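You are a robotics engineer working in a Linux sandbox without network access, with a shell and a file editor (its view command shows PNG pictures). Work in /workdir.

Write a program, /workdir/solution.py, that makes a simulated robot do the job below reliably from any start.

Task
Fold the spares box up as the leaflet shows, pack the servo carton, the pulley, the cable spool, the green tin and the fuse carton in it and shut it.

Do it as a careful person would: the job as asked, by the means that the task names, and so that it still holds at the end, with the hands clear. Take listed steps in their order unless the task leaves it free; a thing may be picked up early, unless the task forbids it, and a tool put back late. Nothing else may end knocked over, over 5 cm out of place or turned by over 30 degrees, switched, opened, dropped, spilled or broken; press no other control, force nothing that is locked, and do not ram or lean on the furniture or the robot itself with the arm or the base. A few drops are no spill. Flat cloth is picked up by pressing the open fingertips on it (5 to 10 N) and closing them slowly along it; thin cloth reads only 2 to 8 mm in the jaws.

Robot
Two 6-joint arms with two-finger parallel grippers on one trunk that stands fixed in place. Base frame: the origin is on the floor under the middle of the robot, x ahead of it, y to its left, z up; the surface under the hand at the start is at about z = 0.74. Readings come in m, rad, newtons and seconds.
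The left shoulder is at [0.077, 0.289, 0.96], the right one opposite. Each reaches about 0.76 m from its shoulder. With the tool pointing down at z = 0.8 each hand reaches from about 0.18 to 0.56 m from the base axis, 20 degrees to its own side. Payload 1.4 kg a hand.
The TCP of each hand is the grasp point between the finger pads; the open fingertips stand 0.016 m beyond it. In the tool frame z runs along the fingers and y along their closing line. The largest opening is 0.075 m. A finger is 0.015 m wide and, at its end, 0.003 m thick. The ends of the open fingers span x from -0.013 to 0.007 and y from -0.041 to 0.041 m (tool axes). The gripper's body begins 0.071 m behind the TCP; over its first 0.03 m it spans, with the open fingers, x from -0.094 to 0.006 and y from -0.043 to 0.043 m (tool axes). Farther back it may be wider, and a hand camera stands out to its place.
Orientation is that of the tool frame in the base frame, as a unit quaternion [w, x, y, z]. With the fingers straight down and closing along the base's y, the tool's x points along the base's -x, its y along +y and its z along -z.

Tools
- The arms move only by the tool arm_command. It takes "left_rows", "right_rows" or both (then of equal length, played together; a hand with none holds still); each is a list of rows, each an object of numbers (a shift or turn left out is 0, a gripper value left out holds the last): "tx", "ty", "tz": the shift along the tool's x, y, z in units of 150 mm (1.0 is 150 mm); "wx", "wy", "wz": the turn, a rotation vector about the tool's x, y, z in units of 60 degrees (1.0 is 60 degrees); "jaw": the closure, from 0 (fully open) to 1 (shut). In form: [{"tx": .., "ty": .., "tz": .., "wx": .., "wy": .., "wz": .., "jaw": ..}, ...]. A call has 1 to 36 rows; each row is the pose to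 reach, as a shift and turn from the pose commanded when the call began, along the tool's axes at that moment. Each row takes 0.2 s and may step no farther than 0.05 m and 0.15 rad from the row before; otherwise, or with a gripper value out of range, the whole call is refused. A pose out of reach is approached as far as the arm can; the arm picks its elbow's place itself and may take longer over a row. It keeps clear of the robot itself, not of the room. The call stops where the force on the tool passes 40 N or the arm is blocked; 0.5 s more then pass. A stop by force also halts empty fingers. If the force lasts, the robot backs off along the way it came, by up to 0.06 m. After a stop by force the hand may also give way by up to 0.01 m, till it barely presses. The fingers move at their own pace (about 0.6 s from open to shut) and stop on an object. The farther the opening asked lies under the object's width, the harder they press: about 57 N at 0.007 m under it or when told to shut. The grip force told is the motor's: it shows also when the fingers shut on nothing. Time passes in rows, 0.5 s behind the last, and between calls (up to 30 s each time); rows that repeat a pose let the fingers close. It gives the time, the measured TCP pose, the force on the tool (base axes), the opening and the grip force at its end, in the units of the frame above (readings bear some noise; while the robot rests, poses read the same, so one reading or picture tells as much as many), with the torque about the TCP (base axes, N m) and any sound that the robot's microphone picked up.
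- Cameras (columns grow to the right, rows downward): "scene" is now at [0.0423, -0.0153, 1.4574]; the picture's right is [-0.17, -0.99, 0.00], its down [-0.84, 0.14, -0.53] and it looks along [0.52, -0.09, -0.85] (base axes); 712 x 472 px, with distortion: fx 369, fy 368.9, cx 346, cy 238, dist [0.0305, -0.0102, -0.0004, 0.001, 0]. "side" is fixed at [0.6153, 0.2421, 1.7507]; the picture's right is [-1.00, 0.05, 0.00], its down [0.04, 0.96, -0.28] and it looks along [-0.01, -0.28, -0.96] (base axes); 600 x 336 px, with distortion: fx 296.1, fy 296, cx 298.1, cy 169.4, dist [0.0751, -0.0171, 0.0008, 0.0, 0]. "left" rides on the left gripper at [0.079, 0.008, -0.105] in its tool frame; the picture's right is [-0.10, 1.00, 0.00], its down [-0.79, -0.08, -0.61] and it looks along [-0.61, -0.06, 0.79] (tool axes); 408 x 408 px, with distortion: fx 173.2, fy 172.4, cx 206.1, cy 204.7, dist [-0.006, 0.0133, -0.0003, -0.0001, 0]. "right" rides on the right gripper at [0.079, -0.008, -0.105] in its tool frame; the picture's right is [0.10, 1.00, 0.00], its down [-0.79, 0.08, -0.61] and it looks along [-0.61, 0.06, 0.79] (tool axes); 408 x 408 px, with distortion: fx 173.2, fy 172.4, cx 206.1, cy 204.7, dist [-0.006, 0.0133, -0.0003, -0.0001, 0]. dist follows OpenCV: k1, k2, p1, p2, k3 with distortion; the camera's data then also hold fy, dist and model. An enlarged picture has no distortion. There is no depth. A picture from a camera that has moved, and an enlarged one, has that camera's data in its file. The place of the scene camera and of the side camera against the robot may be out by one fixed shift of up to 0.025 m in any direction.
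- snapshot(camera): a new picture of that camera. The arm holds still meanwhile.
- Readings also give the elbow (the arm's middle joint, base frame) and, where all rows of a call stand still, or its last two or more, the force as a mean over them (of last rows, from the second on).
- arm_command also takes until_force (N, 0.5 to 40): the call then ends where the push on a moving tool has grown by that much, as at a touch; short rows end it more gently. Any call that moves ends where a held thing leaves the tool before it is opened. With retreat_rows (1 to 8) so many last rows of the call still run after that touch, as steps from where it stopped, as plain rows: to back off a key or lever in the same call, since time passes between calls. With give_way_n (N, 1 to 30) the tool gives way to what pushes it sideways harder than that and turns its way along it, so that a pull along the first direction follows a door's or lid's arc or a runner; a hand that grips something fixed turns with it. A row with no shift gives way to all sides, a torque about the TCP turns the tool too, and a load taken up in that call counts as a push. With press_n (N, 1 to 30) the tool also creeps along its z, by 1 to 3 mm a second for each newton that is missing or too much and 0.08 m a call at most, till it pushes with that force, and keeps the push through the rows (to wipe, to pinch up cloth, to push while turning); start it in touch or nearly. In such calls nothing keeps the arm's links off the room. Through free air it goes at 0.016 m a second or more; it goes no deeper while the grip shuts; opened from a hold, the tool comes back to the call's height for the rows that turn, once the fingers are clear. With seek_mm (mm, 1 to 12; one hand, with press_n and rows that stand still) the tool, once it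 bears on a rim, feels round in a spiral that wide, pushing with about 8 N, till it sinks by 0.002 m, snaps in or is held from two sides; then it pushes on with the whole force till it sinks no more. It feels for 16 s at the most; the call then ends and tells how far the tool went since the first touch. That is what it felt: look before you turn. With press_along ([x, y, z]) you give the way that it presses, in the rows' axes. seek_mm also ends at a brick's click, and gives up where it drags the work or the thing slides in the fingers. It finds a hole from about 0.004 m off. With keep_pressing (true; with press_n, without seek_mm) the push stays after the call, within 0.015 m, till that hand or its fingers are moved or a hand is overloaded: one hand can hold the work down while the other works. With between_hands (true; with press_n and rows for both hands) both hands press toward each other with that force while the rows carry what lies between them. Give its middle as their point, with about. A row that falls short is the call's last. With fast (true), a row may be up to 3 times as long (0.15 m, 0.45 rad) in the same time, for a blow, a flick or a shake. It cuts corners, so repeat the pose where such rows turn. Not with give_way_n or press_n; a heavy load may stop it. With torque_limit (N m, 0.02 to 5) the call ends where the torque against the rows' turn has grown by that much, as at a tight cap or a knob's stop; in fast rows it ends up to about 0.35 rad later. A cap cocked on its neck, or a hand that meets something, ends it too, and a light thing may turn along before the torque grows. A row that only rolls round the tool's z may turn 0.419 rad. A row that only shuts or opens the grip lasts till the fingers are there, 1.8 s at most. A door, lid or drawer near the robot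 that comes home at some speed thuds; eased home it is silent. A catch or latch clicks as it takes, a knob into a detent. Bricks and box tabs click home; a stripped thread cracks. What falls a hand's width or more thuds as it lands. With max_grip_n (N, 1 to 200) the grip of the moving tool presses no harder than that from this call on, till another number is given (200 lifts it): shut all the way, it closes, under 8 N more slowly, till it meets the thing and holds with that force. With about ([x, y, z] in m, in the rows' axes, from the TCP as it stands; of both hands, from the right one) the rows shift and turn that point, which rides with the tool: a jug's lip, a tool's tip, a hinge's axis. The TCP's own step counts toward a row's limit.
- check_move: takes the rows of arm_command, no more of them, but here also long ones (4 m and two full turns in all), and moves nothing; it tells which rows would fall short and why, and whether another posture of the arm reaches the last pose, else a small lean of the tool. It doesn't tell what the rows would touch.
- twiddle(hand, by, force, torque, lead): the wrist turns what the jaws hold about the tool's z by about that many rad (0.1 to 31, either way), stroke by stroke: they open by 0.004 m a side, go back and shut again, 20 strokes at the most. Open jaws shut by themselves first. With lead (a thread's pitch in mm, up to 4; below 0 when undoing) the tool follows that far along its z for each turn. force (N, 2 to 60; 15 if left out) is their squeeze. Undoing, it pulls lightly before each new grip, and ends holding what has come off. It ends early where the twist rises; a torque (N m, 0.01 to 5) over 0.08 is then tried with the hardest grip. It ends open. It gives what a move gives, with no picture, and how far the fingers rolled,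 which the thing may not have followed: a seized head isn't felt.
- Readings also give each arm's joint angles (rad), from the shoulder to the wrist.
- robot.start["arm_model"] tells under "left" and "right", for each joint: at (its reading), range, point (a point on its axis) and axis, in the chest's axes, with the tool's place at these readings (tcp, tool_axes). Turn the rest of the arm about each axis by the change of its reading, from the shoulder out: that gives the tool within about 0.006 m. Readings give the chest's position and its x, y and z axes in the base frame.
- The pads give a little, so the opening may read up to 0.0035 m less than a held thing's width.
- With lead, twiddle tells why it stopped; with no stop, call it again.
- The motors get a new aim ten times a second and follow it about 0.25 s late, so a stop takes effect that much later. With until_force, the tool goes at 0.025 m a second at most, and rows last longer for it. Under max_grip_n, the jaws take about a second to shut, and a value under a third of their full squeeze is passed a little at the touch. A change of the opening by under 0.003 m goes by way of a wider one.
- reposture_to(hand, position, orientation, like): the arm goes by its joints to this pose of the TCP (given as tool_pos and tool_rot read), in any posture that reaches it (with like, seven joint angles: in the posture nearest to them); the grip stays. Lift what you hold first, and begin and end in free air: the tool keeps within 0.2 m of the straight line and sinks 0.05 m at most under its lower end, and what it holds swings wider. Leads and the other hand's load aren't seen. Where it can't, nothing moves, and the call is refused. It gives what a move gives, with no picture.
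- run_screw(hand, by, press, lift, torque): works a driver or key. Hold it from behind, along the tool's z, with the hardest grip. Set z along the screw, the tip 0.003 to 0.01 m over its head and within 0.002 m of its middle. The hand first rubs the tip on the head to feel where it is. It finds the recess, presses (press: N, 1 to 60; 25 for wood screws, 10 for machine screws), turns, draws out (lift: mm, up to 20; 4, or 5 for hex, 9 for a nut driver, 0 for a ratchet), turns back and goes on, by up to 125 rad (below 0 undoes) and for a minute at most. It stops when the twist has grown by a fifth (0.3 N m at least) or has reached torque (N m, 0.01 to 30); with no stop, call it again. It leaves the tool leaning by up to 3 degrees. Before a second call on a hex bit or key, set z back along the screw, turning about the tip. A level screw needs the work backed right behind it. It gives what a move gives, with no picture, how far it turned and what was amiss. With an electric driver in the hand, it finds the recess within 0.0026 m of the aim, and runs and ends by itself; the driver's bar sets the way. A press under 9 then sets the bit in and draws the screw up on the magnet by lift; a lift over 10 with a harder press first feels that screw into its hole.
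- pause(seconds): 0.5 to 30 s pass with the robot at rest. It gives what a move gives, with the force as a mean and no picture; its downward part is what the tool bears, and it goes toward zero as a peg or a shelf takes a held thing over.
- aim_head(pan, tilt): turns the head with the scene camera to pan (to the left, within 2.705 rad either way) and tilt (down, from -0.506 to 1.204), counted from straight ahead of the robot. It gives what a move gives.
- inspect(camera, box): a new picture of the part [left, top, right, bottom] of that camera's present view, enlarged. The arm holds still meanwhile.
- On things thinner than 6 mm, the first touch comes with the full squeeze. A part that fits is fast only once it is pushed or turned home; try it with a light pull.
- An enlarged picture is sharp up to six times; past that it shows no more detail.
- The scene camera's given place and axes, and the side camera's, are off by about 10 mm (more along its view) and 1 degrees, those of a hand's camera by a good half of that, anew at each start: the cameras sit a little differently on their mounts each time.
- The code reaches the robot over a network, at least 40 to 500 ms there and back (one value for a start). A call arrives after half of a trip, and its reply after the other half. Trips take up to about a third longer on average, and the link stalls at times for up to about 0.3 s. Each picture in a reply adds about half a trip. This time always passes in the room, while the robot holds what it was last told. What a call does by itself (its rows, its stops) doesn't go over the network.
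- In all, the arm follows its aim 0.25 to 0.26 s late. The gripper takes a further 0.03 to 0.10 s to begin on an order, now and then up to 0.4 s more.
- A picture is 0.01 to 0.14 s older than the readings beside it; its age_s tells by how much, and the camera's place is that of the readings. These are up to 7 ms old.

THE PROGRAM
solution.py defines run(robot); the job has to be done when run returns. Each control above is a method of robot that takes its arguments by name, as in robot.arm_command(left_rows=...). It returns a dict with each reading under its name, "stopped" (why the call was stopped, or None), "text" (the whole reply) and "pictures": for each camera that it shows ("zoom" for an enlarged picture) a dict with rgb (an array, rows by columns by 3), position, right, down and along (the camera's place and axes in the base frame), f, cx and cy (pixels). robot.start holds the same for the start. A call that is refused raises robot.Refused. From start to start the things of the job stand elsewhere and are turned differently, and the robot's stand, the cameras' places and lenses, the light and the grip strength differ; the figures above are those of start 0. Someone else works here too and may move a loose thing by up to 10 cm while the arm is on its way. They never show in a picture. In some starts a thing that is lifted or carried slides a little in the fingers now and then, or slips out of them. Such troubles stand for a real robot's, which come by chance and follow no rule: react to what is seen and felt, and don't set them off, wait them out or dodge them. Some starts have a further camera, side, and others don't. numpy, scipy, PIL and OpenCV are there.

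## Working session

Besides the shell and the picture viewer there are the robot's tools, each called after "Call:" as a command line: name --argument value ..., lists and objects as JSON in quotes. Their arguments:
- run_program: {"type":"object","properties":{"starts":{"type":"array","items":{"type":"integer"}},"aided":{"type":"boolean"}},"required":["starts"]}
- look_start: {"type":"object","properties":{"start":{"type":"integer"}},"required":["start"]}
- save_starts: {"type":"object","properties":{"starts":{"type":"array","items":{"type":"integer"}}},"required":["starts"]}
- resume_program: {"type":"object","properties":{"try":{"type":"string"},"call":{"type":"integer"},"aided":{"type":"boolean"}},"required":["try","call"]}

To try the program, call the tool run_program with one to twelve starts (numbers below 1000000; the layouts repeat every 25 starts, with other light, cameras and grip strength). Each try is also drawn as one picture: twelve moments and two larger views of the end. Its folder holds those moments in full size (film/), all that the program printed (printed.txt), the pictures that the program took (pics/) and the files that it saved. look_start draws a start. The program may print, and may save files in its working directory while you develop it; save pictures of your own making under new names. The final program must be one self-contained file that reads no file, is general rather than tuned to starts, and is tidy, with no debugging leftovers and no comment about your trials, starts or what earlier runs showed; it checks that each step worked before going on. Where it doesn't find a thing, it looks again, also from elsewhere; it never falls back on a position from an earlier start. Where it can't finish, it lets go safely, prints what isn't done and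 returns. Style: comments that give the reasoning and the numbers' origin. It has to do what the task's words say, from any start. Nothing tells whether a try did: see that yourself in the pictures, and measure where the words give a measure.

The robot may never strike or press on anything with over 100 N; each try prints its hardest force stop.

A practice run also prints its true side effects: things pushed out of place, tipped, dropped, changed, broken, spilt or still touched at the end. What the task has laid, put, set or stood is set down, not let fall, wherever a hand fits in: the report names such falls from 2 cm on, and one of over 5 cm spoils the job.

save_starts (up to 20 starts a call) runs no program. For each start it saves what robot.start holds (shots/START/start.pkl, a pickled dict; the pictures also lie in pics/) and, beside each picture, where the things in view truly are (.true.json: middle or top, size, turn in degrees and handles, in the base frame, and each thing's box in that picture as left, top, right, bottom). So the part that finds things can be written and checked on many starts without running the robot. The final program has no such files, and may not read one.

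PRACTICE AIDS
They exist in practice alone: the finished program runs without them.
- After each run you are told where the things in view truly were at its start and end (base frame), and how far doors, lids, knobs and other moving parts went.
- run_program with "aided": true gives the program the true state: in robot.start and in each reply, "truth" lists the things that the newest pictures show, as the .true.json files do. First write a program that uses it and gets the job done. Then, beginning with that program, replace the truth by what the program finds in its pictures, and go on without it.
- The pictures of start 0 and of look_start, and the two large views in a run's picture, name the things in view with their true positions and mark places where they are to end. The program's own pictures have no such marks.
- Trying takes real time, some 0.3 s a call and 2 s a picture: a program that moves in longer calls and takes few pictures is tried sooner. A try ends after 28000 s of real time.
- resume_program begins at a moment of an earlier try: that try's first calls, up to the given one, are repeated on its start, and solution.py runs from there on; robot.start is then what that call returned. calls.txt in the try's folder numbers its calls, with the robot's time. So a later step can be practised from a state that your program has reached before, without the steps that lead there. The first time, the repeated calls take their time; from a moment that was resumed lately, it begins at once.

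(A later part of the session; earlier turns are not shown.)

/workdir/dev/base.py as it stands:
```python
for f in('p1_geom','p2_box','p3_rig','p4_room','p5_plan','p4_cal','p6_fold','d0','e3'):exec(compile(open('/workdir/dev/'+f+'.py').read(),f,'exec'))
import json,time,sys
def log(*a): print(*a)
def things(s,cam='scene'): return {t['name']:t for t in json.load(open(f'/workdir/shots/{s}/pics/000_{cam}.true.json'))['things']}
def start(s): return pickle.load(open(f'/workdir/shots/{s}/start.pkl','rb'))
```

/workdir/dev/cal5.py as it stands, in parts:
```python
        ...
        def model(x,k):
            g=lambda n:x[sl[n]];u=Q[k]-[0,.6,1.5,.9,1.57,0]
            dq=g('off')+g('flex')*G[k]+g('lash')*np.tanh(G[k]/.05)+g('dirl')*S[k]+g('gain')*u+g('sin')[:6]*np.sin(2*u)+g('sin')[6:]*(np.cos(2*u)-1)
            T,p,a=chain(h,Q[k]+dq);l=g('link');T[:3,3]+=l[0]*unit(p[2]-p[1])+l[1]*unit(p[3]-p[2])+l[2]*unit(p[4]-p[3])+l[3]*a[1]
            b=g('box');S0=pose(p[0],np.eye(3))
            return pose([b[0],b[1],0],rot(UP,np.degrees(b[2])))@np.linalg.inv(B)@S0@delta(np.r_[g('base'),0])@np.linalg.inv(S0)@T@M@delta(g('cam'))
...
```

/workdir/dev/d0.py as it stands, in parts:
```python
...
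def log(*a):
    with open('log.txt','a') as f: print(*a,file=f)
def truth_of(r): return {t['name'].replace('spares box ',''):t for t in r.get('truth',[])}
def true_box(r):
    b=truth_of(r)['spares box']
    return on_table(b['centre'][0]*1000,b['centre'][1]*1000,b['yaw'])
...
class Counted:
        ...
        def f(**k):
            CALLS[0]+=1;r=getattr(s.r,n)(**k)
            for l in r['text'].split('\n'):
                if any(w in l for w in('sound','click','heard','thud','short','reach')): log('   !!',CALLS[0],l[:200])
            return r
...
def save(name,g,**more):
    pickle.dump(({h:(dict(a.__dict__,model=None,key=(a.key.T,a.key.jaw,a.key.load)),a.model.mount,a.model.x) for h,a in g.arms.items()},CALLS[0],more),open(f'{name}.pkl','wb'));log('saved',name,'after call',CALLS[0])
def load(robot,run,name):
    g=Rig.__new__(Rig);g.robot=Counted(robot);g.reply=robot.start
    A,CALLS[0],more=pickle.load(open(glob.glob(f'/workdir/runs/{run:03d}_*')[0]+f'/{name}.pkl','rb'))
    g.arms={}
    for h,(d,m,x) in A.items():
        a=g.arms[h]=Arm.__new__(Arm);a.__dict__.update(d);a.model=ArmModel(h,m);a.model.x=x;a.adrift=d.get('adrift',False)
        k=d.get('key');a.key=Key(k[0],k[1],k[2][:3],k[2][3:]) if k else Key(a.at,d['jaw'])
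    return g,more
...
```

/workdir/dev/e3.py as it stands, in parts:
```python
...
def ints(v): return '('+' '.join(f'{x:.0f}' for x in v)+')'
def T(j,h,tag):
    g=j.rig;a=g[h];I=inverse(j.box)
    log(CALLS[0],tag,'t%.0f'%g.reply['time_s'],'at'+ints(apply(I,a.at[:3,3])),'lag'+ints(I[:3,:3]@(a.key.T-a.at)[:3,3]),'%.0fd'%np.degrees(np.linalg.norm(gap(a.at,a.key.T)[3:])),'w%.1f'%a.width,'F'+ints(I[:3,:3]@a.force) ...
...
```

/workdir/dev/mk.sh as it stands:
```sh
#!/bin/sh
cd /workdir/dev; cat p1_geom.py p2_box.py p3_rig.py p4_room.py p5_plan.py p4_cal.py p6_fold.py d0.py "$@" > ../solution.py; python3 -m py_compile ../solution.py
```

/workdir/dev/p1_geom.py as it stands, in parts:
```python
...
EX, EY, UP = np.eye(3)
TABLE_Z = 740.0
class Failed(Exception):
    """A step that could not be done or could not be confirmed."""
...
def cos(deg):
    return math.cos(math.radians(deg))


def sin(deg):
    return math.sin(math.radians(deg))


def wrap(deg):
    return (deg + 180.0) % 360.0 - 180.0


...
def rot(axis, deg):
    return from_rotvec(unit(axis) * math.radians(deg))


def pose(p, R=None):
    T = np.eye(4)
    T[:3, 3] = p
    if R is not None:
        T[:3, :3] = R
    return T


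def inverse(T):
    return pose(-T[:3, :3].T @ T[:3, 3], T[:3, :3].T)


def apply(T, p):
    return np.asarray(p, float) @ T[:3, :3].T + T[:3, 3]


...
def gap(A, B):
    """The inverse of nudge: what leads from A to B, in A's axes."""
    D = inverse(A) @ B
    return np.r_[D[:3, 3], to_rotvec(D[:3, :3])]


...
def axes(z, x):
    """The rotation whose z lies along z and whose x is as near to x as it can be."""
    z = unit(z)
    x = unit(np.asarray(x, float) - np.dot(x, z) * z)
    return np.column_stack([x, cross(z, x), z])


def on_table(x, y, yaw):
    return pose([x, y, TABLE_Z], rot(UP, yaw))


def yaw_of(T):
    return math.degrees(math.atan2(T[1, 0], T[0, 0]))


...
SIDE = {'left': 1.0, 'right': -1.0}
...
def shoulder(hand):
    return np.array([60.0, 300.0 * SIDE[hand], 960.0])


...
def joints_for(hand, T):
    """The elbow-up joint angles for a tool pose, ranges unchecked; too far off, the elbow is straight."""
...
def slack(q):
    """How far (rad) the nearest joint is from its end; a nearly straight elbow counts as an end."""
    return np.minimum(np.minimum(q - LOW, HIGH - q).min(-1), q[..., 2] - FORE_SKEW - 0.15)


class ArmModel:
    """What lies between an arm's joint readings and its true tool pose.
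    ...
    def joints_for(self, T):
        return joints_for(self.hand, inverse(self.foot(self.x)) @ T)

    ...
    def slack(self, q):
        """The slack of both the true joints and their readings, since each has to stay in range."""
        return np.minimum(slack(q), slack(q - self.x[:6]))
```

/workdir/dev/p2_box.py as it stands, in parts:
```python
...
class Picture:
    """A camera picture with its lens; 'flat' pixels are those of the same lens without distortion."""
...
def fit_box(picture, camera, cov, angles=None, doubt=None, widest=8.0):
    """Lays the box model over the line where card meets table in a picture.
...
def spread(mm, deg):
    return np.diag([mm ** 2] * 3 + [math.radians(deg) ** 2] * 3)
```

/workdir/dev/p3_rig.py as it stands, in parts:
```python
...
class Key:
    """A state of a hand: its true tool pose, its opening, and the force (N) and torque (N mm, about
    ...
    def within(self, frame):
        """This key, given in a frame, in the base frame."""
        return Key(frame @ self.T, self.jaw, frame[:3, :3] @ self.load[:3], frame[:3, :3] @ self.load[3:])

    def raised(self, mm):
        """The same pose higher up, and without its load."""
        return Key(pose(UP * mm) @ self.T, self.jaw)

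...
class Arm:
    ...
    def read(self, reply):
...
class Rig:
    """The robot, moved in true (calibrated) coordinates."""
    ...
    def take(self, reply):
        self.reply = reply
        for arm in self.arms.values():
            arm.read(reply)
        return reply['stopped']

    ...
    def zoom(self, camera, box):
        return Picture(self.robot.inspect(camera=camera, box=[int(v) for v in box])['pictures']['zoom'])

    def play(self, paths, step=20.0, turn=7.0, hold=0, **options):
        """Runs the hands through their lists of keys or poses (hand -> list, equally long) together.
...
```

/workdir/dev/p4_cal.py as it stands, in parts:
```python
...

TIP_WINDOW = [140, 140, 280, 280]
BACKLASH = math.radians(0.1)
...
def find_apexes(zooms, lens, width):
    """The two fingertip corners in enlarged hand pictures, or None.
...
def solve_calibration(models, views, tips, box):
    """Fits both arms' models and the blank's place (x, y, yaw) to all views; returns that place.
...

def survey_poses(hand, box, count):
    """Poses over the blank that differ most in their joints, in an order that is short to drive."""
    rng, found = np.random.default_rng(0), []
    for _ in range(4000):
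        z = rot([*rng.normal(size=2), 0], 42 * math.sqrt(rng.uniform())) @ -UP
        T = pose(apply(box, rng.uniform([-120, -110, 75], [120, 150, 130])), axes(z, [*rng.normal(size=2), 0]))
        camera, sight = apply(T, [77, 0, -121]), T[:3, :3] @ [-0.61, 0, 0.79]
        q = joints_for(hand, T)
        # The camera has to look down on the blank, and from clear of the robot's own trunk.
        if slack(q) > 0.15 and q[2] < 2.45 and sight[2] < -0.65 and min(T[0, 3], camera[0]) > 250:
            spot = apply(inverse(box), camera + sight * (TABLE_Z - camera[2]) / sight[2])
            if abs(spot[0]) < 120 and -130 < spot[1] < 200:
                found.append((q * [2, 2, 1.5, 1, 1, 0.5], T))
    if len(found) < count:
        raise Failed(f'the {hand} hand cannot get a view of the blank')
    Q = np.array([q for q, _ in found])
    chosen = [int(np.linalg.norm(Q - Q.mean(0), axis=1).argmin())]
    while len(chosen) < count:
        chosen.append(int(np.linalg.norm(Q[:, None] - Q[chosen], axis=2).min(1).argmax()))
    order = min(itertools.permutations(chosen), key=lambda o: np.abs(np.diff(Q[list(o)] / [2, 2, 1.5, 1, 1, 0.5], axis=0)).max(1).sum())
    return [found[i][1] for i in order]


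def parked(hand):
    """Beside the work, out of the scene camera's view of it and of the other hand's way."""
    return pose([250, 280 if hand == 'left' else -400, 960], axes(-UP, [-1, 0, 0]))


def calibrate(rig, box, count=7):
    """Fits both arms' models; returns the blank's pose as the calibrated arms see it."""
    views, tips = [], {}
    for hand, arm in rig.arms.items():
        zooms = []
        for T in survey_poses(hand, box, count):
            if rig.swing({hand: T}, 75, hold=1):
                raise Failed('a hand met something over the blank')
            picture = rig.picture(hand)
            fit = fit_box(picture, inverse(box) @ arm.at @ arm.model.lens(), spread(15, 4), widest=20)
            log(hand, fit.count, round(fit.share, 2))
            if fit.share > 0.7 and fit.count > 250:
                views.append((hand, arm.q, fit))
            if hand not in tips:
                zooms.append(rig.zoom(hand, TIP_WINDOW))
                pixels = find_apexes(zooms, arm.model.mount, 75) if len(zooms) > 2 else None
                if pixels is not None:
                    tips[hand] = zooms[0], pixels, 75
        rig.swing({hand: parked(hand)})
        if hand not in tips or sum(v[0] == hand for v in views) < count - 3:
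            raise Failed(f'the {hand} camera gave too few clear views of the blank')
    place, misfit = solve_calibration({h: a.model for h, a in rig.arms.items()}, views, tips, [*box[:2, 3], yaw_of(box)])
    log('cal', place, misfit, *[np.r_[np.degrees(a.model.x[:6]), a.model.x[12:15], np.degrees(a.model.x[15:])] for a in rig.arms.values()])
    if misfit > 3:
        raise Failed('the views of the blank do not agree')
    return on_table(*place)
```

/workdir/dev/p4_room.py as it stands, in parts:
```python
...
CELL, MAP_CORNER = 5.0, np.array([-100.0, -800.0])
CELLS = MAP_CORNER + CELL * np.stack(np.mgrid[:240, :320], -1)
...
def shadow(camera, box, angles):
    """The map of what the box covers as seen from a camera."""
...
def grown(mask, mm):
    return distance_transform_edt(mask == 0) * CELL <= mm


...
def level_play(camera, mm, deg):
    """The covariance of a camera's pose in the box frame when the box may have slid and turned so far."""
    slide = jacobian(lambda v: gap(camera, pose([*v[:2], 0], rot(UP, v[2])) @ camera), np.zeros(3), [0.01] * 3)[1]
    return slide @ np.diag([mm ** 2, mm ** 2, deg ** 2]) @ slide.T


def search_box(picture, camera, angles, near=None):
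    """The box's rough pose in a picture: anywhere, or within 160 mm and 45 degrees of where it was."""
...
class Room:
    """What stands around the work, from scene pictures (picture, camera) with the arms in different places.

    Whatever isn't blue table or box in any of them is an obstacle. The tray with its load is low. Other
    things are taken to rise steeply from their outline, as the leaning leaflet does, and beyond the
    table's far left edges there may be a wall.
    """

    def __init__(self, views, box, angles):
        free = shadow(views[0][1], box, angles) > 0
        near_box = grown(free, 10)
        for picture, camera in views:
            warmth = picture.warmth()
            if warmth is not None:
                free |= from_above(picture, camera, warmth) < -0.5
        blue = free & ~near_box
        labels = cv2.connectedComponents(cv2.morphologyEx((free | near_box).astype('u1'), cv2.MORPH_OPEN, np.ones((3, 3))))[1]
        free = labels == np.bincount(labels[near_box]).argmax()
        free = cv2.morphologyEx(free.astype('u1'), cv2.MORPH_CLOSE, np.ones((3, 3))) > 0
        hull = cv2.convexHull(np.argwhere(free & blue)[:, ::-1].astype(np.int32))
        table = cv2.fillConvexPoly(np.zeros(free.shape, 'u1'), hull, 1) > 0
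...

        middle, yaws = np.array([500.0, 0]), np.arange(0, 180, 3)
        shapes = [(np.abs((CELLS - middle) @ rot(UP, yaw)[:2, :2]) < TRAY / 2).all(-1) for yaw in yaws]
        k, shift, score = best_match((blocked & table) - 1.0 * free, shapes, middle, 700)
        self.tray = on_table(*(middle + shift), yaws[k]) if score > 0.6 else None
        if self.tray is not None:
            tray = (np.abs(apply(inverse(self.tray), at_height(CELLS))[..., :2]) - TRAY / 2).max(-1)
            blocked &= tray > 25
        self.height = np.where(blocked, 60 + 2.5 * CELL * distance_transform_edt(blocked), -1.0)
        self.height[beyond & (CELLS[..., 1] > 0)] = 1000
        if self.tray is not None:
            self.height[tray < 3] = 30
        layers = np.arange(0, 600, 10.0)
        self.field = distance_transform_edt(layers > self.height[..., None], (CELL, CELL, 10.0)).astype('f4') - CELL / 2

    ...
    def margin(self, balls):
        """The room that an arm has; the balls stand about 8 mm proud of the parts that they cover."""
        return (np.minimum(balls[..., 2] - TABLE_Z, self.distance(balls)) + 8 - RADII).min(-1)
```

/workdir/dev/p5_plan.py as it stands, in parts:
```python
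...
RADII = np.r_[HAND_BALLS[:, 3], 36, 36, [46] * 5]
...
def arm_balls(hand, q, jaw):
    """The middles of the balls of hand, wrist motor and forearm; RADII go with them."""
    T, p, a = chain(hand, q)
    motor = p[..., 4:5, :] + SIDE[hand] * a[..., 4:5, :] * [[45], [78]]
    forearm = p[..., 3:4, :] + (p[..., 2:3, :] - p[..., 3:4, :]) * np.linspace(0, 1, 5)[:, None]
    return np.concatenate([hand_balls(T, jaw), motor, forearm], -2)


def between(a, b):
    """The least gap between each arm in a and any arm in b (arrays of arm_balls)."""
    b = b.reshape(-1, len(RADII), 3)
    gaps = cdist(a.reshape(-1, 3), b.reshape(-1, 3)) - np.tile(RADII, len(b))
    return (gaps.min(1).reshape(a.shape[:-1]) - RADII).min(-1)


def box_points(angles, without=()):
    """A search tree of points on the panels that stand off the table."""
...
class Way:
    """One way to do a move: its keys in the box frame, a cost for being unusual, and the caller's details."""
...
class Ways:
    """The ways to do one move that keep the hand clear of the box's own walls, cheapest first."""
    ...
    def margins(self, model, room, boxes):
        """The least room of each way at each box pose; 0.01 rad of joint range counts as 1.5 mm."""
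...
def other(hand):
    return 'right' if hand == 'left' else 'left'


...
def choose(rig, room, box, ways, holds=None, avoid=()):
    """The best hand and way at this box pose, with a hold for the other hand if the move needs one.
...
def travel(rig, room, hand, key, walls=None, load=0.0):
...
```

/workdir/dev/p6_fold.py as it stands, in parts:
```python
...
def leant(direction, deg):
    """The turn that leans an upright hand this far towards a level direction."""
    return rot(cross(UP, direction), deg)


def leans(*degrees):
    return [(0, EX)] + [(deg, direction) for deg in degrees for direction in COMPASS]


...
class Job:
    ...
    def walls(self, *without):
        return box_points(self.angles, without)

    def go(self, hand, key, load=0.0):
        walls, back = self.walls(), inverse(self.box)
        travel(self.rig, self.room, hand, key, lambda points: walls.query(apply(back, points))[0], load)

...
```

```bash
cd /workdir/dev; cat > t13.py <<'E'
exec(open('/workdir/dev/base.py').read())
ims=[]
def draw(room,B=None,angles={}):
    h=room.height;im=np.zeros(h.shape+(3,),'u1');im[room.support>0]=(200,120,60);im[h>0]=(0,200,0);im[h>=60]=(0,0,160);im[h>=150]=(0,0,255);im[h>=999]=(255,255,255)
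    if B is not None: im[shadow(pose([0,0,1e6]),B,angles)>0]=(80,160,220)
    return im[::-1,::-1]
if __name__=='__main__':
  for s in (16,21,5):
    V=pickle.load(open(f'/workdir/runs/030_start{s}/views.pkl','rb'))
    print({k:(type(v),list(v)[:6] if isinstance(v,dict) else '') for k,v in V.items()})
    ps=[Picture(v if 'rgb' in v else v['pictures']['scene']) for v in V.values()]
    views=[(p,p.told) for p in ps]
    B=search_box(*views[-1],{});t=time.time();room=Room(views,B,{});print(time.time()-t)
    ims.append(np.vstack([cv2.resize(draw(room,B),None,fx=1.5,fy=1.5,interpolation=0),cv2.resize(ps[-1].rgb[...,::-1],(480,318))]))
  cv2.imwrite('a.png',np.hstack(ims))
E
python3 t13.py
```

```text
{'start': (<class 'dict'>, ['stopped', 'text', 'time_s', 'left_tool_pos', 'left_tool_rot', 'left_ft_force']), 0: (<class 'dict'>, ['stopped', 'text', 'taken', 'pictures']), 1: (<class 'dict'>, ['stopped', 'text', 'taken', 'pictures'])}
3.890514373779297
{'start': (<class 'dict'>, ['stopped', 'text', 'time_s', 'left_tool_pos', 'left_tool_rot', 'left_ft_force']), 0: (<class 'dict'>, ['stopped', 'text', 'taken', 'pictures']), 1: (<class 'dict'>, ['stopped', 'text', 'taken', 'pictures'])}
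4.050005197525024
{'start': (<class 'dict'>, ['stopped', 'text', 'time_s', 'left_tool_pos', 'left_tool_rot', 'left_ft_force']), 0: (<class 'dict'>, ['stopped', 'text', 'taken', 'pictures']), 1: (<class 'dict'>, ['stopped', 'text', 'taken', 'pictures'])}
3.8474485874176025
```

View /workdir/dev/a.png

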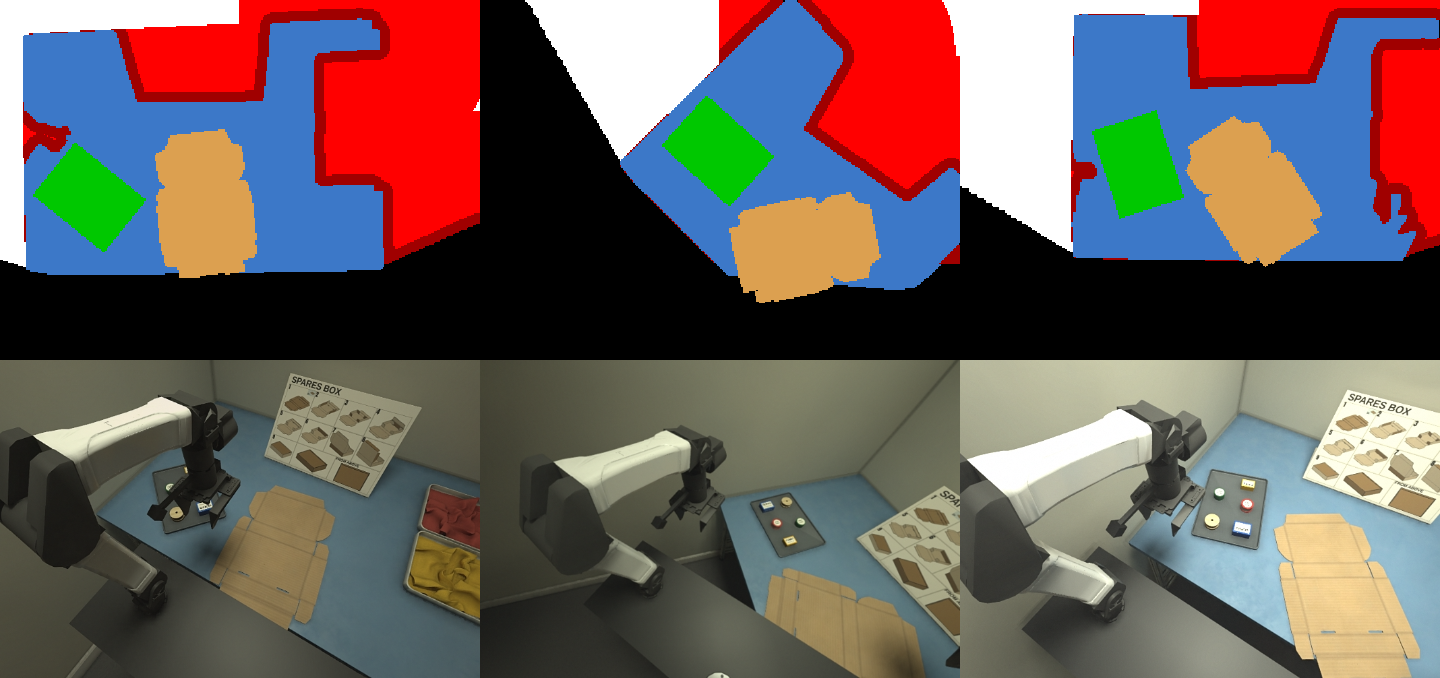

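```bash
cd /workdir/dev; cat > t14.py <<'E'
exec(open('/workdir/dev/base.py').read())
for s in range(25):
    d=start(s);p=Picture(d['pictures']['scene']);T=things(s);b=T['spares box']
    B=search_box(p,p.told,{});o=[]
    for h in SIDE:
        q=Picture(d['pictures'][h]);C=search_box(q,q.told,{},B)
        if C is None: o.append('none');continue
        cam=inverse(C)@q.told;fit=fit_box(q,cam,level_play(cam,10,4)+spread(8,3),widest=10)
        S=q.told@inverse(fit.camera)
        o.append(f"{ints(C[:2,3]-np.array(b['centre'][:2])*1000)} {round(wrap(yaw_of(C)-b['yaw']))} n{fit.count} {fit.share:.2f}")
    print(s,*o,sep=' | ')
E
python3 t14.py
```

```text
0 | (2 15) 0 n537 0.97 | (-13 10) -3 n883 0.97
1 | (-30 39) -3 n505 0.98 | (20 -1) 3 n847 0.96
2 | none | (12 -17) 2 n853 0.97
3 | (-9 19) 0 n535 0.97 | (-14 -11) -6 n848 0.96
4 | none | (3 -14) 5 n970 0.99
5 | (-36 6) 7 n414 0.90 | (4 21) 1 n559 0.97
6 | (-6 -1) 1 n455 0.98 | (4 -6) 1 n843 0.99
7 | (-27 18) -3 n461 0.95 | (-7 28) -3 n624 0.98
8 | none | (-22 -22) 0 n922 0.98
9 | (19 11) 4 n345 0.94 | (-1 -19) 4 n591 0.94
10 | (0 -7) -7 n568 0.99 | (10 23) -1 n805 0.99
11 | (-12 6) -2 n511 0.99 | (3 -9) 1 n780 0.96
12 | (-3 10) 1 n400 0.99 | (-8 20) 1 n636 0.94
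13 | none | (3 -9) 1 n824 0.97
14 | (9 9) -3 n511 0.96 | (-16 -6) -3 n949 0.97
15 | (12 0) 2 n456 1.00 | (12 10) 5 n838 0.94
16 | (-8 4) -3 n504 0.98 | (-3 9) 3 n548 0.95
17 | (93 43) 12 n118 0.45 | (18 38) 6 n625 0.96
18 | (-40 -5) -3 n396 0.99 | (15 30) 3 n502 0.87
19 | none | (-10 -12) -4 n731 0.97
20 | (-3 9) -5 n469 0.97 | (-18 -21) -2 n739 0.98
21 | (10 1) 3 n433 0.94 | (0 -29) 3 n671 1.00
22 | (23 26) -1 n436 0.93 | (18 11) -1 n867 0.95
23 | none | (5 17) 0 n843 1.00
24 | none | (7 -13) -1 n684 0.97
```

```bash
cd /workdir/dev; python3 - <<'E'
import re
s=open('p4_cal.py').read()
a=s.index('def survey_poses');
s=s[:a]+'''def parked(hand):
    """Beside the work, out of the scene camera's view of it and of the other hand's way."""
    return pose([250, 280 if hand == 'left' else -400, 960], axes(-UP, [-1, 0, 0]))


def survey_poses(hand, room, box, count):
    """Poses over the blank that differ most in their joints, in an order that is short to drive."""
    rng, found = np.random.default_rng(0), []
    standing = arm_balls(other(hand), joints_for(other(hand), parked(other(hand))), 75)
    for _ in range(4000):
        z = rot([*rng.normal(size=2), 0], 42 * math.sqrt(rng.uniform())) @ -UP
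        T = pose(apply(box, rng.uniform([-120, -110, 75], [120, 150, 130])), axes(z, [*rng.normal(size=2), 0]))
        camera, sight = apply(T, LENS), T[:3, :3] @ [-0.61, 0, 0.79]
        q = joints_for(hand, T)
        # The camera has to look down on the blank, and from clear of the robot's own trunk.
        if slack(q) > 0.15 and q[2] < 2.45 and sight[2] < -0.65 and min(T[0, 3], camera[0]) > 250:
            spot, balls = apply(inverse(box), camera + sight * (TABLE_Z - camera[2]) / sight[2]), arm_balls(hand, q, 75)
            if abs(spot[0]) < 120 and -130 < spot[1] < 200 and min(room.margin(balls), between(balls, standing) - 30) > 35:
                found.append((q * [2, 2, 1.5, 1, 1, 0.5], T))
    if len(found) < count:
        raise Failed(f'the {hand} hand cannot get a view of the blank')
    Q = np.array([q for q, _ in found])
    chosen = [int(np.linalg.norm(Q - Q.mean(0), axis=1).argmin())]
    while len(chosen) < count:
        chosen.append(int(np.linalg.norm(Q[:, None] - Q[chosen], axis=2).min(1).argmax()))
    order = min(itertools.permutations(chosen), key=lambda o: np.abs(np.diff(Q[list(o)] / [2, 2, 1.5, 1, 1, 0.5], axis=0)).max(1).sum())
    return [found[i][1] for i in order]


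def find_blank(picture, camera, near=None):
    """The Fit of the flat blank in a picture from a camera that isn't calibrated, or None."""
    box = search_box(picture, camera, {}, near)
    if box is None:
        return None
    guess = inverse(box) @ camera
    fit = fit_box(picture, guess, level_play(guess, 10, 4) + spread(15, 3), widest=14)
    log('blank', fit.count, round(fit.share, 2))
    return fit if fit.share > 0.7 and fit.count > 250 else None


def calibrate(rig, room, box, pictures, count=7):
    """Fits both arms' models; returns the blank's pose as the calibrated arms see it.

    Adds scene pictures to the list while each arm is away from where it parks and hides the table.
    """
    views, tips = [], {}
    for hand, arm in rig.arms.items():
        zooms = []
        for k, T in enumerate(survey_poses(hand, room, box, count)):
            travel(rig, room, hand, Key(T, 75))
            fit = find_blank(rig.picture(hand), arm.camera, box)
            if fit:
                views.append((hand, arm.q, fit))
            if hand not in tips:
                zooms.append(rig.zoom(hand, TIP_WINDOW))
                pixels = find_apexes(zooms, arm.model.mount, 75) if len(zooms) > 2 else None
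                if pixels is not None:
                    tips[hand] = zooms[0], pixels, 75
            if k in (0, count - 1):
                pictures.append(rig.picture('scene'))
        travel(rig, room, hand, Key(parked(hand)))
        if hand not in tips or sum(v[0] == hand for v in views) < count - 3:
            raise Failed(f'the {hand} camera gave too few clear views of the blank')
    place, misfit = solve_calibration({h: a.model for h, a in rig.arms.items()}, views, tips, [*box[:2, 3], yaw_of(box)])
    log('cal', place, round(misfit, 2), *[np.r_[np.degrees(a.model.x[:6]), a.model.x[12:15], np.degrees(a.model.x[15:])] for a in rig.arms.values()])
    DEBUG['cal'] = [(h, q, f.camera, f.cov) for h, q, f in views]
    if misfit > 3:
        raise Failed('the views of the blank do not agree')
    return on_table(*place)
'''
s=s.replace("TIP_WINDOW = [140","LENS = np.array([77.0, 0, -121])\nTIP_WINDOW = [140")
open('p4_cal.py','w').write(s)

s=open('p4_room.py').read()
s=s.replace('''    def __init__(self, views, box, angles):
        free = shadow(views[0][1], box, angles) > 0
        near_box = grown(free, 10)
        for picture, camera in views:
''','''    def __init__(self, pictures, camera, box, doubt=0.0):
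        free = shadow(camera, box, {}) > 0
        near_box = grown(free, 10)
        for picture in pictures:
''')
s=s.replace('''        self.height = np.where(blocked, 60 + 2.5 * CELL * distance_transform_edt(blocked), -1.0)
        self.height[beyond & (CELLS[..., 1] > 0)] = 1000
''','''        blocked = grown(blocked, doubt)
        self.height = np.where(blocked, 60 + 2.5 * CELL * distance_transform_edt(blocked), -1.0)
        self.height[grown(beyond & (CELLS[..., 1] > 0), doubt)] = 1000
''')
s=s.replace("from scene pictures (picture, camera) with the arms in different places.","from scene pictures of the flat blank with the arms in different places.")
open('p4_room.py','w').write(s)
open('d0.py','a').write("DEBUG={}\n")
E
cat > e4.py <<'E'
def viewpoints(spot, distance):
    for (deg, direction), roll in itertools.product(leans(18, 36, 52), range(0, 360, 30)):
        R = leant(direction, deg) @ axes(-UP, [cos(roll), sin(roll), 0])
        sight = R @ [-sin(12), 0, cos(12)]
        yield Way([Key(pose(spot - distance * sight - R @ LENS, R), 75)], 30 * (1 + sight[2]))
@guarded
def run(robot):
    g=Rig(Counted(robot))
    g.take(g.robot.aim_head(pan=0.0,tilt=1.0))
    pics=[g.picture('scene')]
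    g.play({h:[Key(parked(h),75)] for h in SIDE},step=40,hold=1)
    pics.append(g.picture('scene'));cam=pics[-1].told
    B=search_box(pics[-1],cam,{})
    room=Room(pics,cam,B,35)
    B=calibrate(g,room,B,pics)
    r=g.robot.snapshot(camera='scene');pics.append(Picture(r['pictures']['scene']));truth=r.get('truth')
    fit=find_blank(pics[-1],cam)
    guess=inverse(B)@cam
    fit=fit_box(pics[-1],fit.camera,spread(25,1.5),widest=3)
    cam=B@fit.camera
    log('scene',fit.count,fit.share,gap(pics[-1].told,cam)*[1,1,1,57,57,57],'err',(B-true_box(r))[:2,3],yaw_of(B)-yaw_of(true_box(r)))
    room=Room(pics,cam,B)
    save('cal',g,B=B,cam=cam,pics=[p.__dict__ for p in pics],truth=truth,cal=DEBUG['cal'])
    j=Job(g,B,room)
    c=choose(g,room,B,Ways(viewpoints(apply(inverse(B),room.tray[:3,3]),380),j.walls()))
    log('view',c.hand,c.score)
    j.go(c.hand,c.way.keys[0].within(B))
    r=g.robot.snapshot(camera=c.hand);z=g.robot.inspect(camera=c.hand,box=[70,0,342,272])
    pickle.dump((r,z,g[c.hand].camera),open('tray.pkl','wb'))
    log('done',g.reply['time_s'])
E
./mk.sh e3.py e4.py; cat lg.sh
```

```text
#!/bin/sh
d=$(ls -d /workdir/runs/* | tail -1); cat $d/log.txt | grep -v '^   box' | sed 's/  */ /g' | cut -c1-${1:-190}
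```

Call:
run_program --starts '[9,3]' --aided true

```text
start 9: the program ran to its end; ended at 95 s after 50 calls; force stops 0; side effects: none; picture: runs/052_start9/film.png
truly, at the start (base frame, m): spares box middle [0.461, -0.186, 0.741], turned -117.0 degrees; servo carton middle [0.34, 0.213, 0.757], turned 73.0 degrees; spares box inside top [0.462, -0.187, 0.743], turned -117.0 degrees; pulley middle [0.374, 0.306, 0.756], turned 73.0 degrees; cable spool middle [0.434, 0.181, 0.756], turned 73.0 degrees; green tin middle [0.489, 0.27, 0.756], turned 73.0 degrees; fuse carton middle [0.526, 0.162, 0.755], turned 73.0 degrees; spares box inner wall middle [0.326, -0.119, 0.741], turned to 0.0 degrees (shut 90.0, open 0.0); spares tray middle [0.445, 0.23, 0.746], turned 73.0 degrees; spares box wall top middle [0.349, -0.13, 0.741], turned to -0.0 degrees (shut 90.0, open 0.0); spares box front wall middle [0.372, -0.141, 0.741], turned to -0.0 degrees (shut 90.0, open 0.0); spares box left front ear middle [0.429, -0.02, 0.741], turned to -0.0 degrees (shut 90.0, open 0.0); spares box right front ear middle [0.31, -0.26, 0.741], turned to -0.0 degrees (shut 90.0, open 0.0); spares box left side middle [0.521, -0.066, 0.741], turned to 0.0 degrees (shut 90.0, open 0.0); spares box right side middle [0.401, -0.306, 0.741], turned to 0.0 degrees (shut 90.0, open 0.0); spares box back wall middle [0.549, -0.23, 0.741], turned to -0.0 degrees (shut 90.0, open 0.0)
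truly, at the end (base frame, m): spares box middle [0.461, -0.186, 0.741], turned -117.0 degrees; servo carton middle [0.34, 0.213, 0.757], turned 73.0 degrees; spares box inside top [0.462, -0.187, 0.743], turned -117.0 degrees; pulley middle [0.374, 0.306, 0.756], turned 73.0 degrees; cable spool middle [0.434, 0.181, 0.756], turned 73.0 degrees; green tin middle [0.489, 0.27, 0.756], turned 73.0 degrees; fuse carton middle [0.526, 0.162, 0.755], turned 73.0 degrees; spares tray middle [0.445, 0.23, 0.746], turned 73.0 degrees; spares box right front ear middle [0.31, -0.26, 0.741], turned to -0.0 degrees (shut 90.0, open 0.0); spares box right side middle [0.401, -0.306, 0.741], turned to 0.0 degrees (shut 90.0, open 0.0); spares box right back ear middle [0.489, -0.35, 0.741], turned to 0.0 degrees (shut 90.0, open 0.0); spares box left front ear middle [0.429, -0.02, 0.741], turned to -0.0 degrees (shut 90.0, open 0.0); spares box front wall middle [0.372, -0.141, 0.741], turned to -0.0 degrees (shut 90.0, open 0.0); spares box wall top middle [0.349, -0.13, 0.741], turned to -0.0 degrees (shut 90.0, open 0.0); spares box inner wall middle [0.326, -0.119, 0.741], turned to 0.0 degrees (shut 90.0, open 0.0); spares box left side middle [0.521, -0.066, 0.741], turned to 0.0 degrees (shut 90.0, open 0.0)
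truly, parts that move: spares box inner wall turns from 90 (shut) to 0 (open) degrees: 0 at the start, 0 to 0 on the way, 0 at the end; spares box wall top turns from 90 (shut) to 0 (open) degrees: -0 at the start, -0 to -0 on the way, -0 at the end; spares box front wall turns from 90 (shut) to 0 (open) degrees: -0 at the start, -0 to -0 on the way, -0 at the end; spares box left front ear turns from 90 (shut) to 0 (open) degrees: -0 at the start, -0 to -0 on the way, -0 at the end; spares box right front ear turns from 90 (shut) to 0 (open) degrees: -0 at the start, -0 to -0 on the way, -0 at the end; spares box left side turns from 90 (shut) to 0 (open) degrees: 0 at the start, 0 to 0 on the way, 0 at the end; spares box right side turns from 90 (shut) to 0 (open) degrees: 0 at the start, 0 to 0 on the way, 0 at the end; spares box back wall turns from 90 (shut) to 0 (open) degrees: -0 at the start, -0 to -0 on the way, -0 at the end

start 3: the program ran to its end; ended at 120 s after 48 calls; force stops 0; side effects: none; picture: runs/052_start3/film.png
truly, at the start (base frame, m): spares box middle [0.294, -0.179, 0.741], turned -133.0 degrees; servo carton middle [0.72, 0.009, 0.757], turned -129.0 degrees; spares box inside top [0.295, -0.181, 0.743], turned -133.0 degrees; pulley middle [0.653, -0.065, 0.756], turned -129.0 degrees; cable spool middle [0.644, 0.074, 0.756], turned -129.0 degrees; green tin middle [0.56, 0.011, 0.756], turned -129.0 degrees; fuse carton middle [0.566, 0.125, 0.755], turned -129.0 degrees; spares box back wall middle [0.366, -0.248, 0.741], turned to -0.0 degrees (shut 90.0, open 0.0); spares box right back ear middle [0.274, -0.344, 0.741], turned to 0.0 degrees (shut 90.0, open 0.0); spares box right side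 middle [0.202, -0.277, 0.741], turned to 0.0 degrees (shut 90.0, open 0.0); spares box lid middle [0.434, -0.312, 0.741], turned to 0.0 degrees (shut 90.0, open 0.0); spares box left back ear middle [0.458, -0.15, 0.741], turned to 0.0 degrees (shut 90.0, open 0.0); spares box left side middle [0.387, -0.082, 0.741], turned to 0.0 degrees (shut 90.0, open 0.0); spares box front wall middle [0.222, -0.111, 0.741], turned to -0.0 degrees (shut 90.0, open 0.0); spares box wall top middle [0.203, -0.093, 0.741], turned to -0.0 degrees (shut 90.0, open 0.0); spares box right lid wing middle [0.351, -0.404, 0.741], turned to 0.0 degrees (shut 90.0, open 0.0)
truly, at the end (base frame, m): spares box middle [0.294, -0.179, 0.741], turned -133.0 degrees; servo carton middle [0.72, 0.009, 0.757], turned -129.0 degrees; spares box inside top [0.295, -0.181, 0.743], turned -133.0 degrees; pulley middle [0.653, -0.065, 0.756], turned -129.0 degrees; cable spool middle [0.644, 0.074, 0.756], turned -129.0 degrees; green tin middle [0.56, 0.011, 0.756], turned -129.0 degrees; fuse carton middle [0.566, 0.125, 0.755], turned -129.0 degrees; spares box right back ear middle [0.274, -0.344, 0.741], turned to 0.0 degrees (shut 90.0, open 0.0); spares box left side middle [0.387, -0.082, 0.741], turned to 0.0 degrees (shut 90.0, open 0.0); spares box right lid wing middle [0.351, -0.404, 0.741], turned to 0.0 degrees (shut 90.0, open 0.0); spares tray middle [0.616, 0.032, 0.746], turned -129.0 degrees; spares box left front ear middle [0.313, -0.012, 0.741], turned to -0.0 degrees (shut 90.0, open 0.0); spares box right side middle [0.202, -0.277, 0.741], turned to 0.0 degrees (shut 90.0, open 0.0); spares box left back ear middle [0.458, -0.15, 0.741], turned to 0.0 degrees (shut 90.0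, open 0.0); spares box back wall middle [0.366, -0.248, 0.741], turned to -0.0 degrees (shut 90.0, open 0.0); spares box lid middle [0.434, -0.312, 0.741], turned to 0.0 degrees (shut 90.0, open 0.0)
truly, parts that move: spares box back wall turns from 90 (shut) to 0 (open) degrees: -0 at the start, -0 to -0 on the way, -0 at the end; spares box right back ear turns from 90 (shut) to 0 (open) degrees: 0 at the start, 0 to 0 on the way, 0 at the end; spares box right side turns from 90 (shut) to 0 (open) degrees: 0 at the start, 0 to 0 on the way, 0 at the end; spares box lid turns from 90 (shut) to 0 (open) degrees: 0 at the start, 0 to 0 on the way, 0 at the end; spares box left back ear turns from 90 (shut) to 0 (open) degrees: 0 at the start, 0 to 0 on the way, 0 at the end; spares box left side turns from 90 (shut) to 0 (open) degrees: 0 at the start, 0 to 0 on the way, 0 at the end; spares box front wall turns from 90 (shut) to 0 (open) degrees: -0 at the start, -0 to -0 on the way, -0 at the end; spares box wall top turns from 90 (shut) to 0 (open) degrees: -0 at the start, -0 to -0 on the way, -0 at the end
```

```bash
cd /workdir/runs; for d in 052_*; do echo $d; cat $d/log.txt | tr '\n' '|' | sed 's/blank //g; s/  */ /g' | cut -c1-1500; echo; done
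```

```text
052_start3
976 0.96|527 0.99|843 0.88|592 0.97|694 1.0|281 0.32|696 0.99|382 0.83|841 0.93|757 1.0|642 0.95|593 0.93|653 0.91|792 1.0|cal [ 305.7 -179.5 -133.6] 0.71 [ 0.2 -0.7 -0.3 -2.8 1.6 0.2 -2.9 -3.6 -0.7 -0.1 -0.4 0.1] [-0.2 -0.4 0. -3.4 -0.5 -4.5 1.4 -0.6 17. -0.4 -0.2 -0.1]|700 0.99|scene 700 0.9915014164305949 [ 23.1 -12.6 10.2 -0.7 0.1 -0.2] err [11.7 -0.5] -0.5903853586775938|saved cal after call 45|view left 21.33255194150343|done 118.8|

052_start9
688 0.99|1005 0.99|1074 0.99|865 0.99|738 0.9|938 0.99|675 1.0|717 1.0|696 0.99|737 0.98|812 1.0|525 0.98|611 1.0|609 0.99|cal [ 470.9 -176.2 -115.5] 0.88 [-1.5 -0.7 -0.7 0.2 -1.2 -4.4 1.3 -1.8 2.9 0.1 0.6 -0.6] [ 0.9 -0.9 -0.5 -2.6 -0.5 2.5 0.3 -1.5 12.4 -0.3 0.4 0.5]|578 0.95|scene 578 0.9490968801313628 [-16. 12.3 -17.9 -0.8 -0.4 -0.8] err [9.9 9.8] 1.525397556659101|saved cal after call 47|view left 24.271120595654825|done 95.0|
```

```bash
cd /workdir/dev; cat > t15.py <<'E'
exec(open('/workdir/dev/base.py').read())
ITEMS={'servo carton':(56,42,26),'pulley':(48,48,24),'cable spool':(42,42,24),'green tin':(39,39,25),'fuse carton':(46,32,22)}
class Bare:
    def margin(s,b): return (b[...,2]-TABLE_Z+8-RADII-12).min(-1)
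def grasps(name):
    L,W,H=ITEMS[name]
    for turn in range(0,360,15 if L==W else 90):
      for skew in ((0,) if L==W else (0,)):
        for pitch in (0,-15,15,-25,25,-35,35,-45,45,-55,55):
            R=rot(UP,turn)@rot(EY,pitch)@axes(-UP,EX)
            k=Key(pose([0,0,4+12]+R[:,2]*7,R),75)
            yield Way([k,k.raised(50)],0.2*abs(pitch),pitch=pitch)
W={n:Ways(grasps(n),box_points({})) for n in ITEMS}
M={h:ArmModel(h,np.eye(4)) for h in SIDE}
for s in range(25):
    T=things(s);
    try: T={**things(s,'side'),**T}
    except Exception: pass
    for c in('left','right'): T={**things(s,c),**T}
    o=[]
    for n in ITEMS:
        if n not in T: o.append('?');continue
        B=on_table(*np.array(T[n]['centre'][:2])*1000,T[n]['yaw']);best=None
        for h in SIDE:
            m=W[n].margins(M[h],Bare(),[B])[0];sc=np.where(m>=6,m-W[n].cost,-99+m/10);i=sc.argmax()
            if best is None or sc[i]>best[0]: best=sc[i],h,m[i],W[n].ways[i].pitch
        r=min(np.linalg.norm(B[:2,3]-shoulder(h)[:2]) for h in SIDE)
        o.append(f"{r:.0f}{best[1][0]} p{abs(best[3])} m{best[2]:.0f}"+('!!' if best[2]<6 else ''))
    print(s,*o,sep=' | ')
E
python3 t15.py
```

```text
0 | 744l p0 m-22!! | 657l p45 m20 | 732l p0 m-22!! | 627l p35 m25 | 706l p55 m-6!!
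1 | 679l p55 m-6!! | 587r p35 m25 | 595l p35 m25 | 521l p0 m25 | 514l p15 m25
2 | 510l p0 m25 | 557l p25 m25 | 549r p15 m25 | 653l p45 m20 | 582r p35 m25
3 | 721l p0 m-22!! | 638r p45 m20 | 626l p35 m25 | 578l p25 m25 | 535l p0 m22
4 | 542l p25 m25 | 615l p35 m25 | 616l p35 m25 | 703l p55 m-6!! | 629r p35 m23
5 | 442l p0 m25 | 393l p0 m25 | 526l p0 m25 | 504l p0 m25 | 603l p35 m25
6 | 556r p15 m25 | 527r p0 m25 | 650r p45 m20 | 644l p45 m20 | 734l p0 m-22!!
7 | 643l p45 m20 | 731l p0 m-22!! | 601l p35 m25 | 691r p55 m-2!! | 586l p35 m25
8 | 671l p55 m-6!! | 697l p55 m-1!! | 578l p25 m25 | 589l p35 m25 | 498l p0 m22
9 | 293l p0 m25 | 314l p0 m25 | 392l p0 m25 | 430l p0 m25 | 486l p0 m25
10 | 687l p55 m-6!! | 730l p0 m-22!! | 596l p35 m25 | 629l p35 m21 | 521l p15 m25
11 | 732l p0 m-22!! | 645r p45 m20 | 650l p45 m20 | 585r p25 m25 | 557l p25 m25
12 | 499l p15 m25 | 437l p0 m25 | 429l p0 m25 | 339l p0 m25 | 367l p0 m25
13 | 644l p45 m20 | 631l p45 m20 | 545l p15 m25 | 521l p0 m25 | 451l p0 m25
14 | 522l p15 m25 | 466l p0 m25 | 447l p0 m25 | 363l p0 m25 | 377l p0 m25
15 | 320l p0 m25 | 400l p0 m25 | 396l p0 m25 | 479l p0 m25 | 481l p0 m25
16 | 360l p0 m25 | 322l p0 m25 | 448l p0 m25 | 437l p0 m25 | 529l p0 m25
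17 | 512l p15 m25 | 464l p0 m25 | 429l p0 m25 | 354l p0 m25 | 352l p0 m25
18 | 507l p0 m25 | 409l p0 m25 | 497l p0 m25 | 394l p0 m25 | 494l p0 m25
19 | 494l p0 m25 | 492l p0 m25 | 550r p15 m25 | 612l p35 m25 | 620r p45 m20
20 | 608r p35 m25 | 543l p15 m25 | 678l p55 m-6!! | 607l p35 m25 | 721l p0 m-22!!
21 | 590l p35 m25 | 680l p55 m-4!! | 554l p25 m25 | 616r p35 m25 | 520r p0 m25
22 | 335l p0 m25 | 281l p0 m25 | 415l p0 m25 | 391l p0 m25 | 490l p0 m25
23 | 568r p25 m25 | 485l p0 m25 | 589l p35 m25 | 492l p0 m25 | 597l p35 m25
24 | 667l p55 m5!! | 602l p35 m25 | 596l p35 m25 | 507l p0 m25 | 530l p15 m25
```

```bash
cd /workdir/dev
python3 - <<'E'
s=open('e4.py').read()
s=s.replace("    log('done'","""    items=truth_of(r);off=B@inverse(true_box({'truth':truth}));hov=[]
    for n in ('servo carton','pulley','cable spool','green tin','fuse carton'):
        if n not in items: continue
        I=inverse(B)@off@on_table(*np.array(items[n]['centre'][:2])*1000,items[n]['yaw']);ws=[]
        for turn,pitch in itertools.product(range(0,360,90 if 'carton' in n else 30),(0,-15,15,-25,25,-35,35)):
            R=rot(UP,turn)@rot(EY,pitch)@axes(-UP,EX)
            ws.append(Way([Key(I@pose([0,0,16]+R[:,2]*7,R),75).raised(60)],0.2*abs(pitch)))
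        c=choose(g,room,B,Ways(ws,j.walls()))
        if c is None or c.hand!='left': continue
        j.go(c.hand,c.way.keys[0].within(B))
        hov.append((n,g.robot.inspect(camera=c.hand,box=[102,60,306,264]),g[c.hand].camera,g[c.hand].at))
    pickle.dump(hov,open('hover.pkl','wb'))
    log('done'""")
open('e4.py','w').write(s)
E
./mk.sh e3.py e4.py
```

```text
(no output)
```

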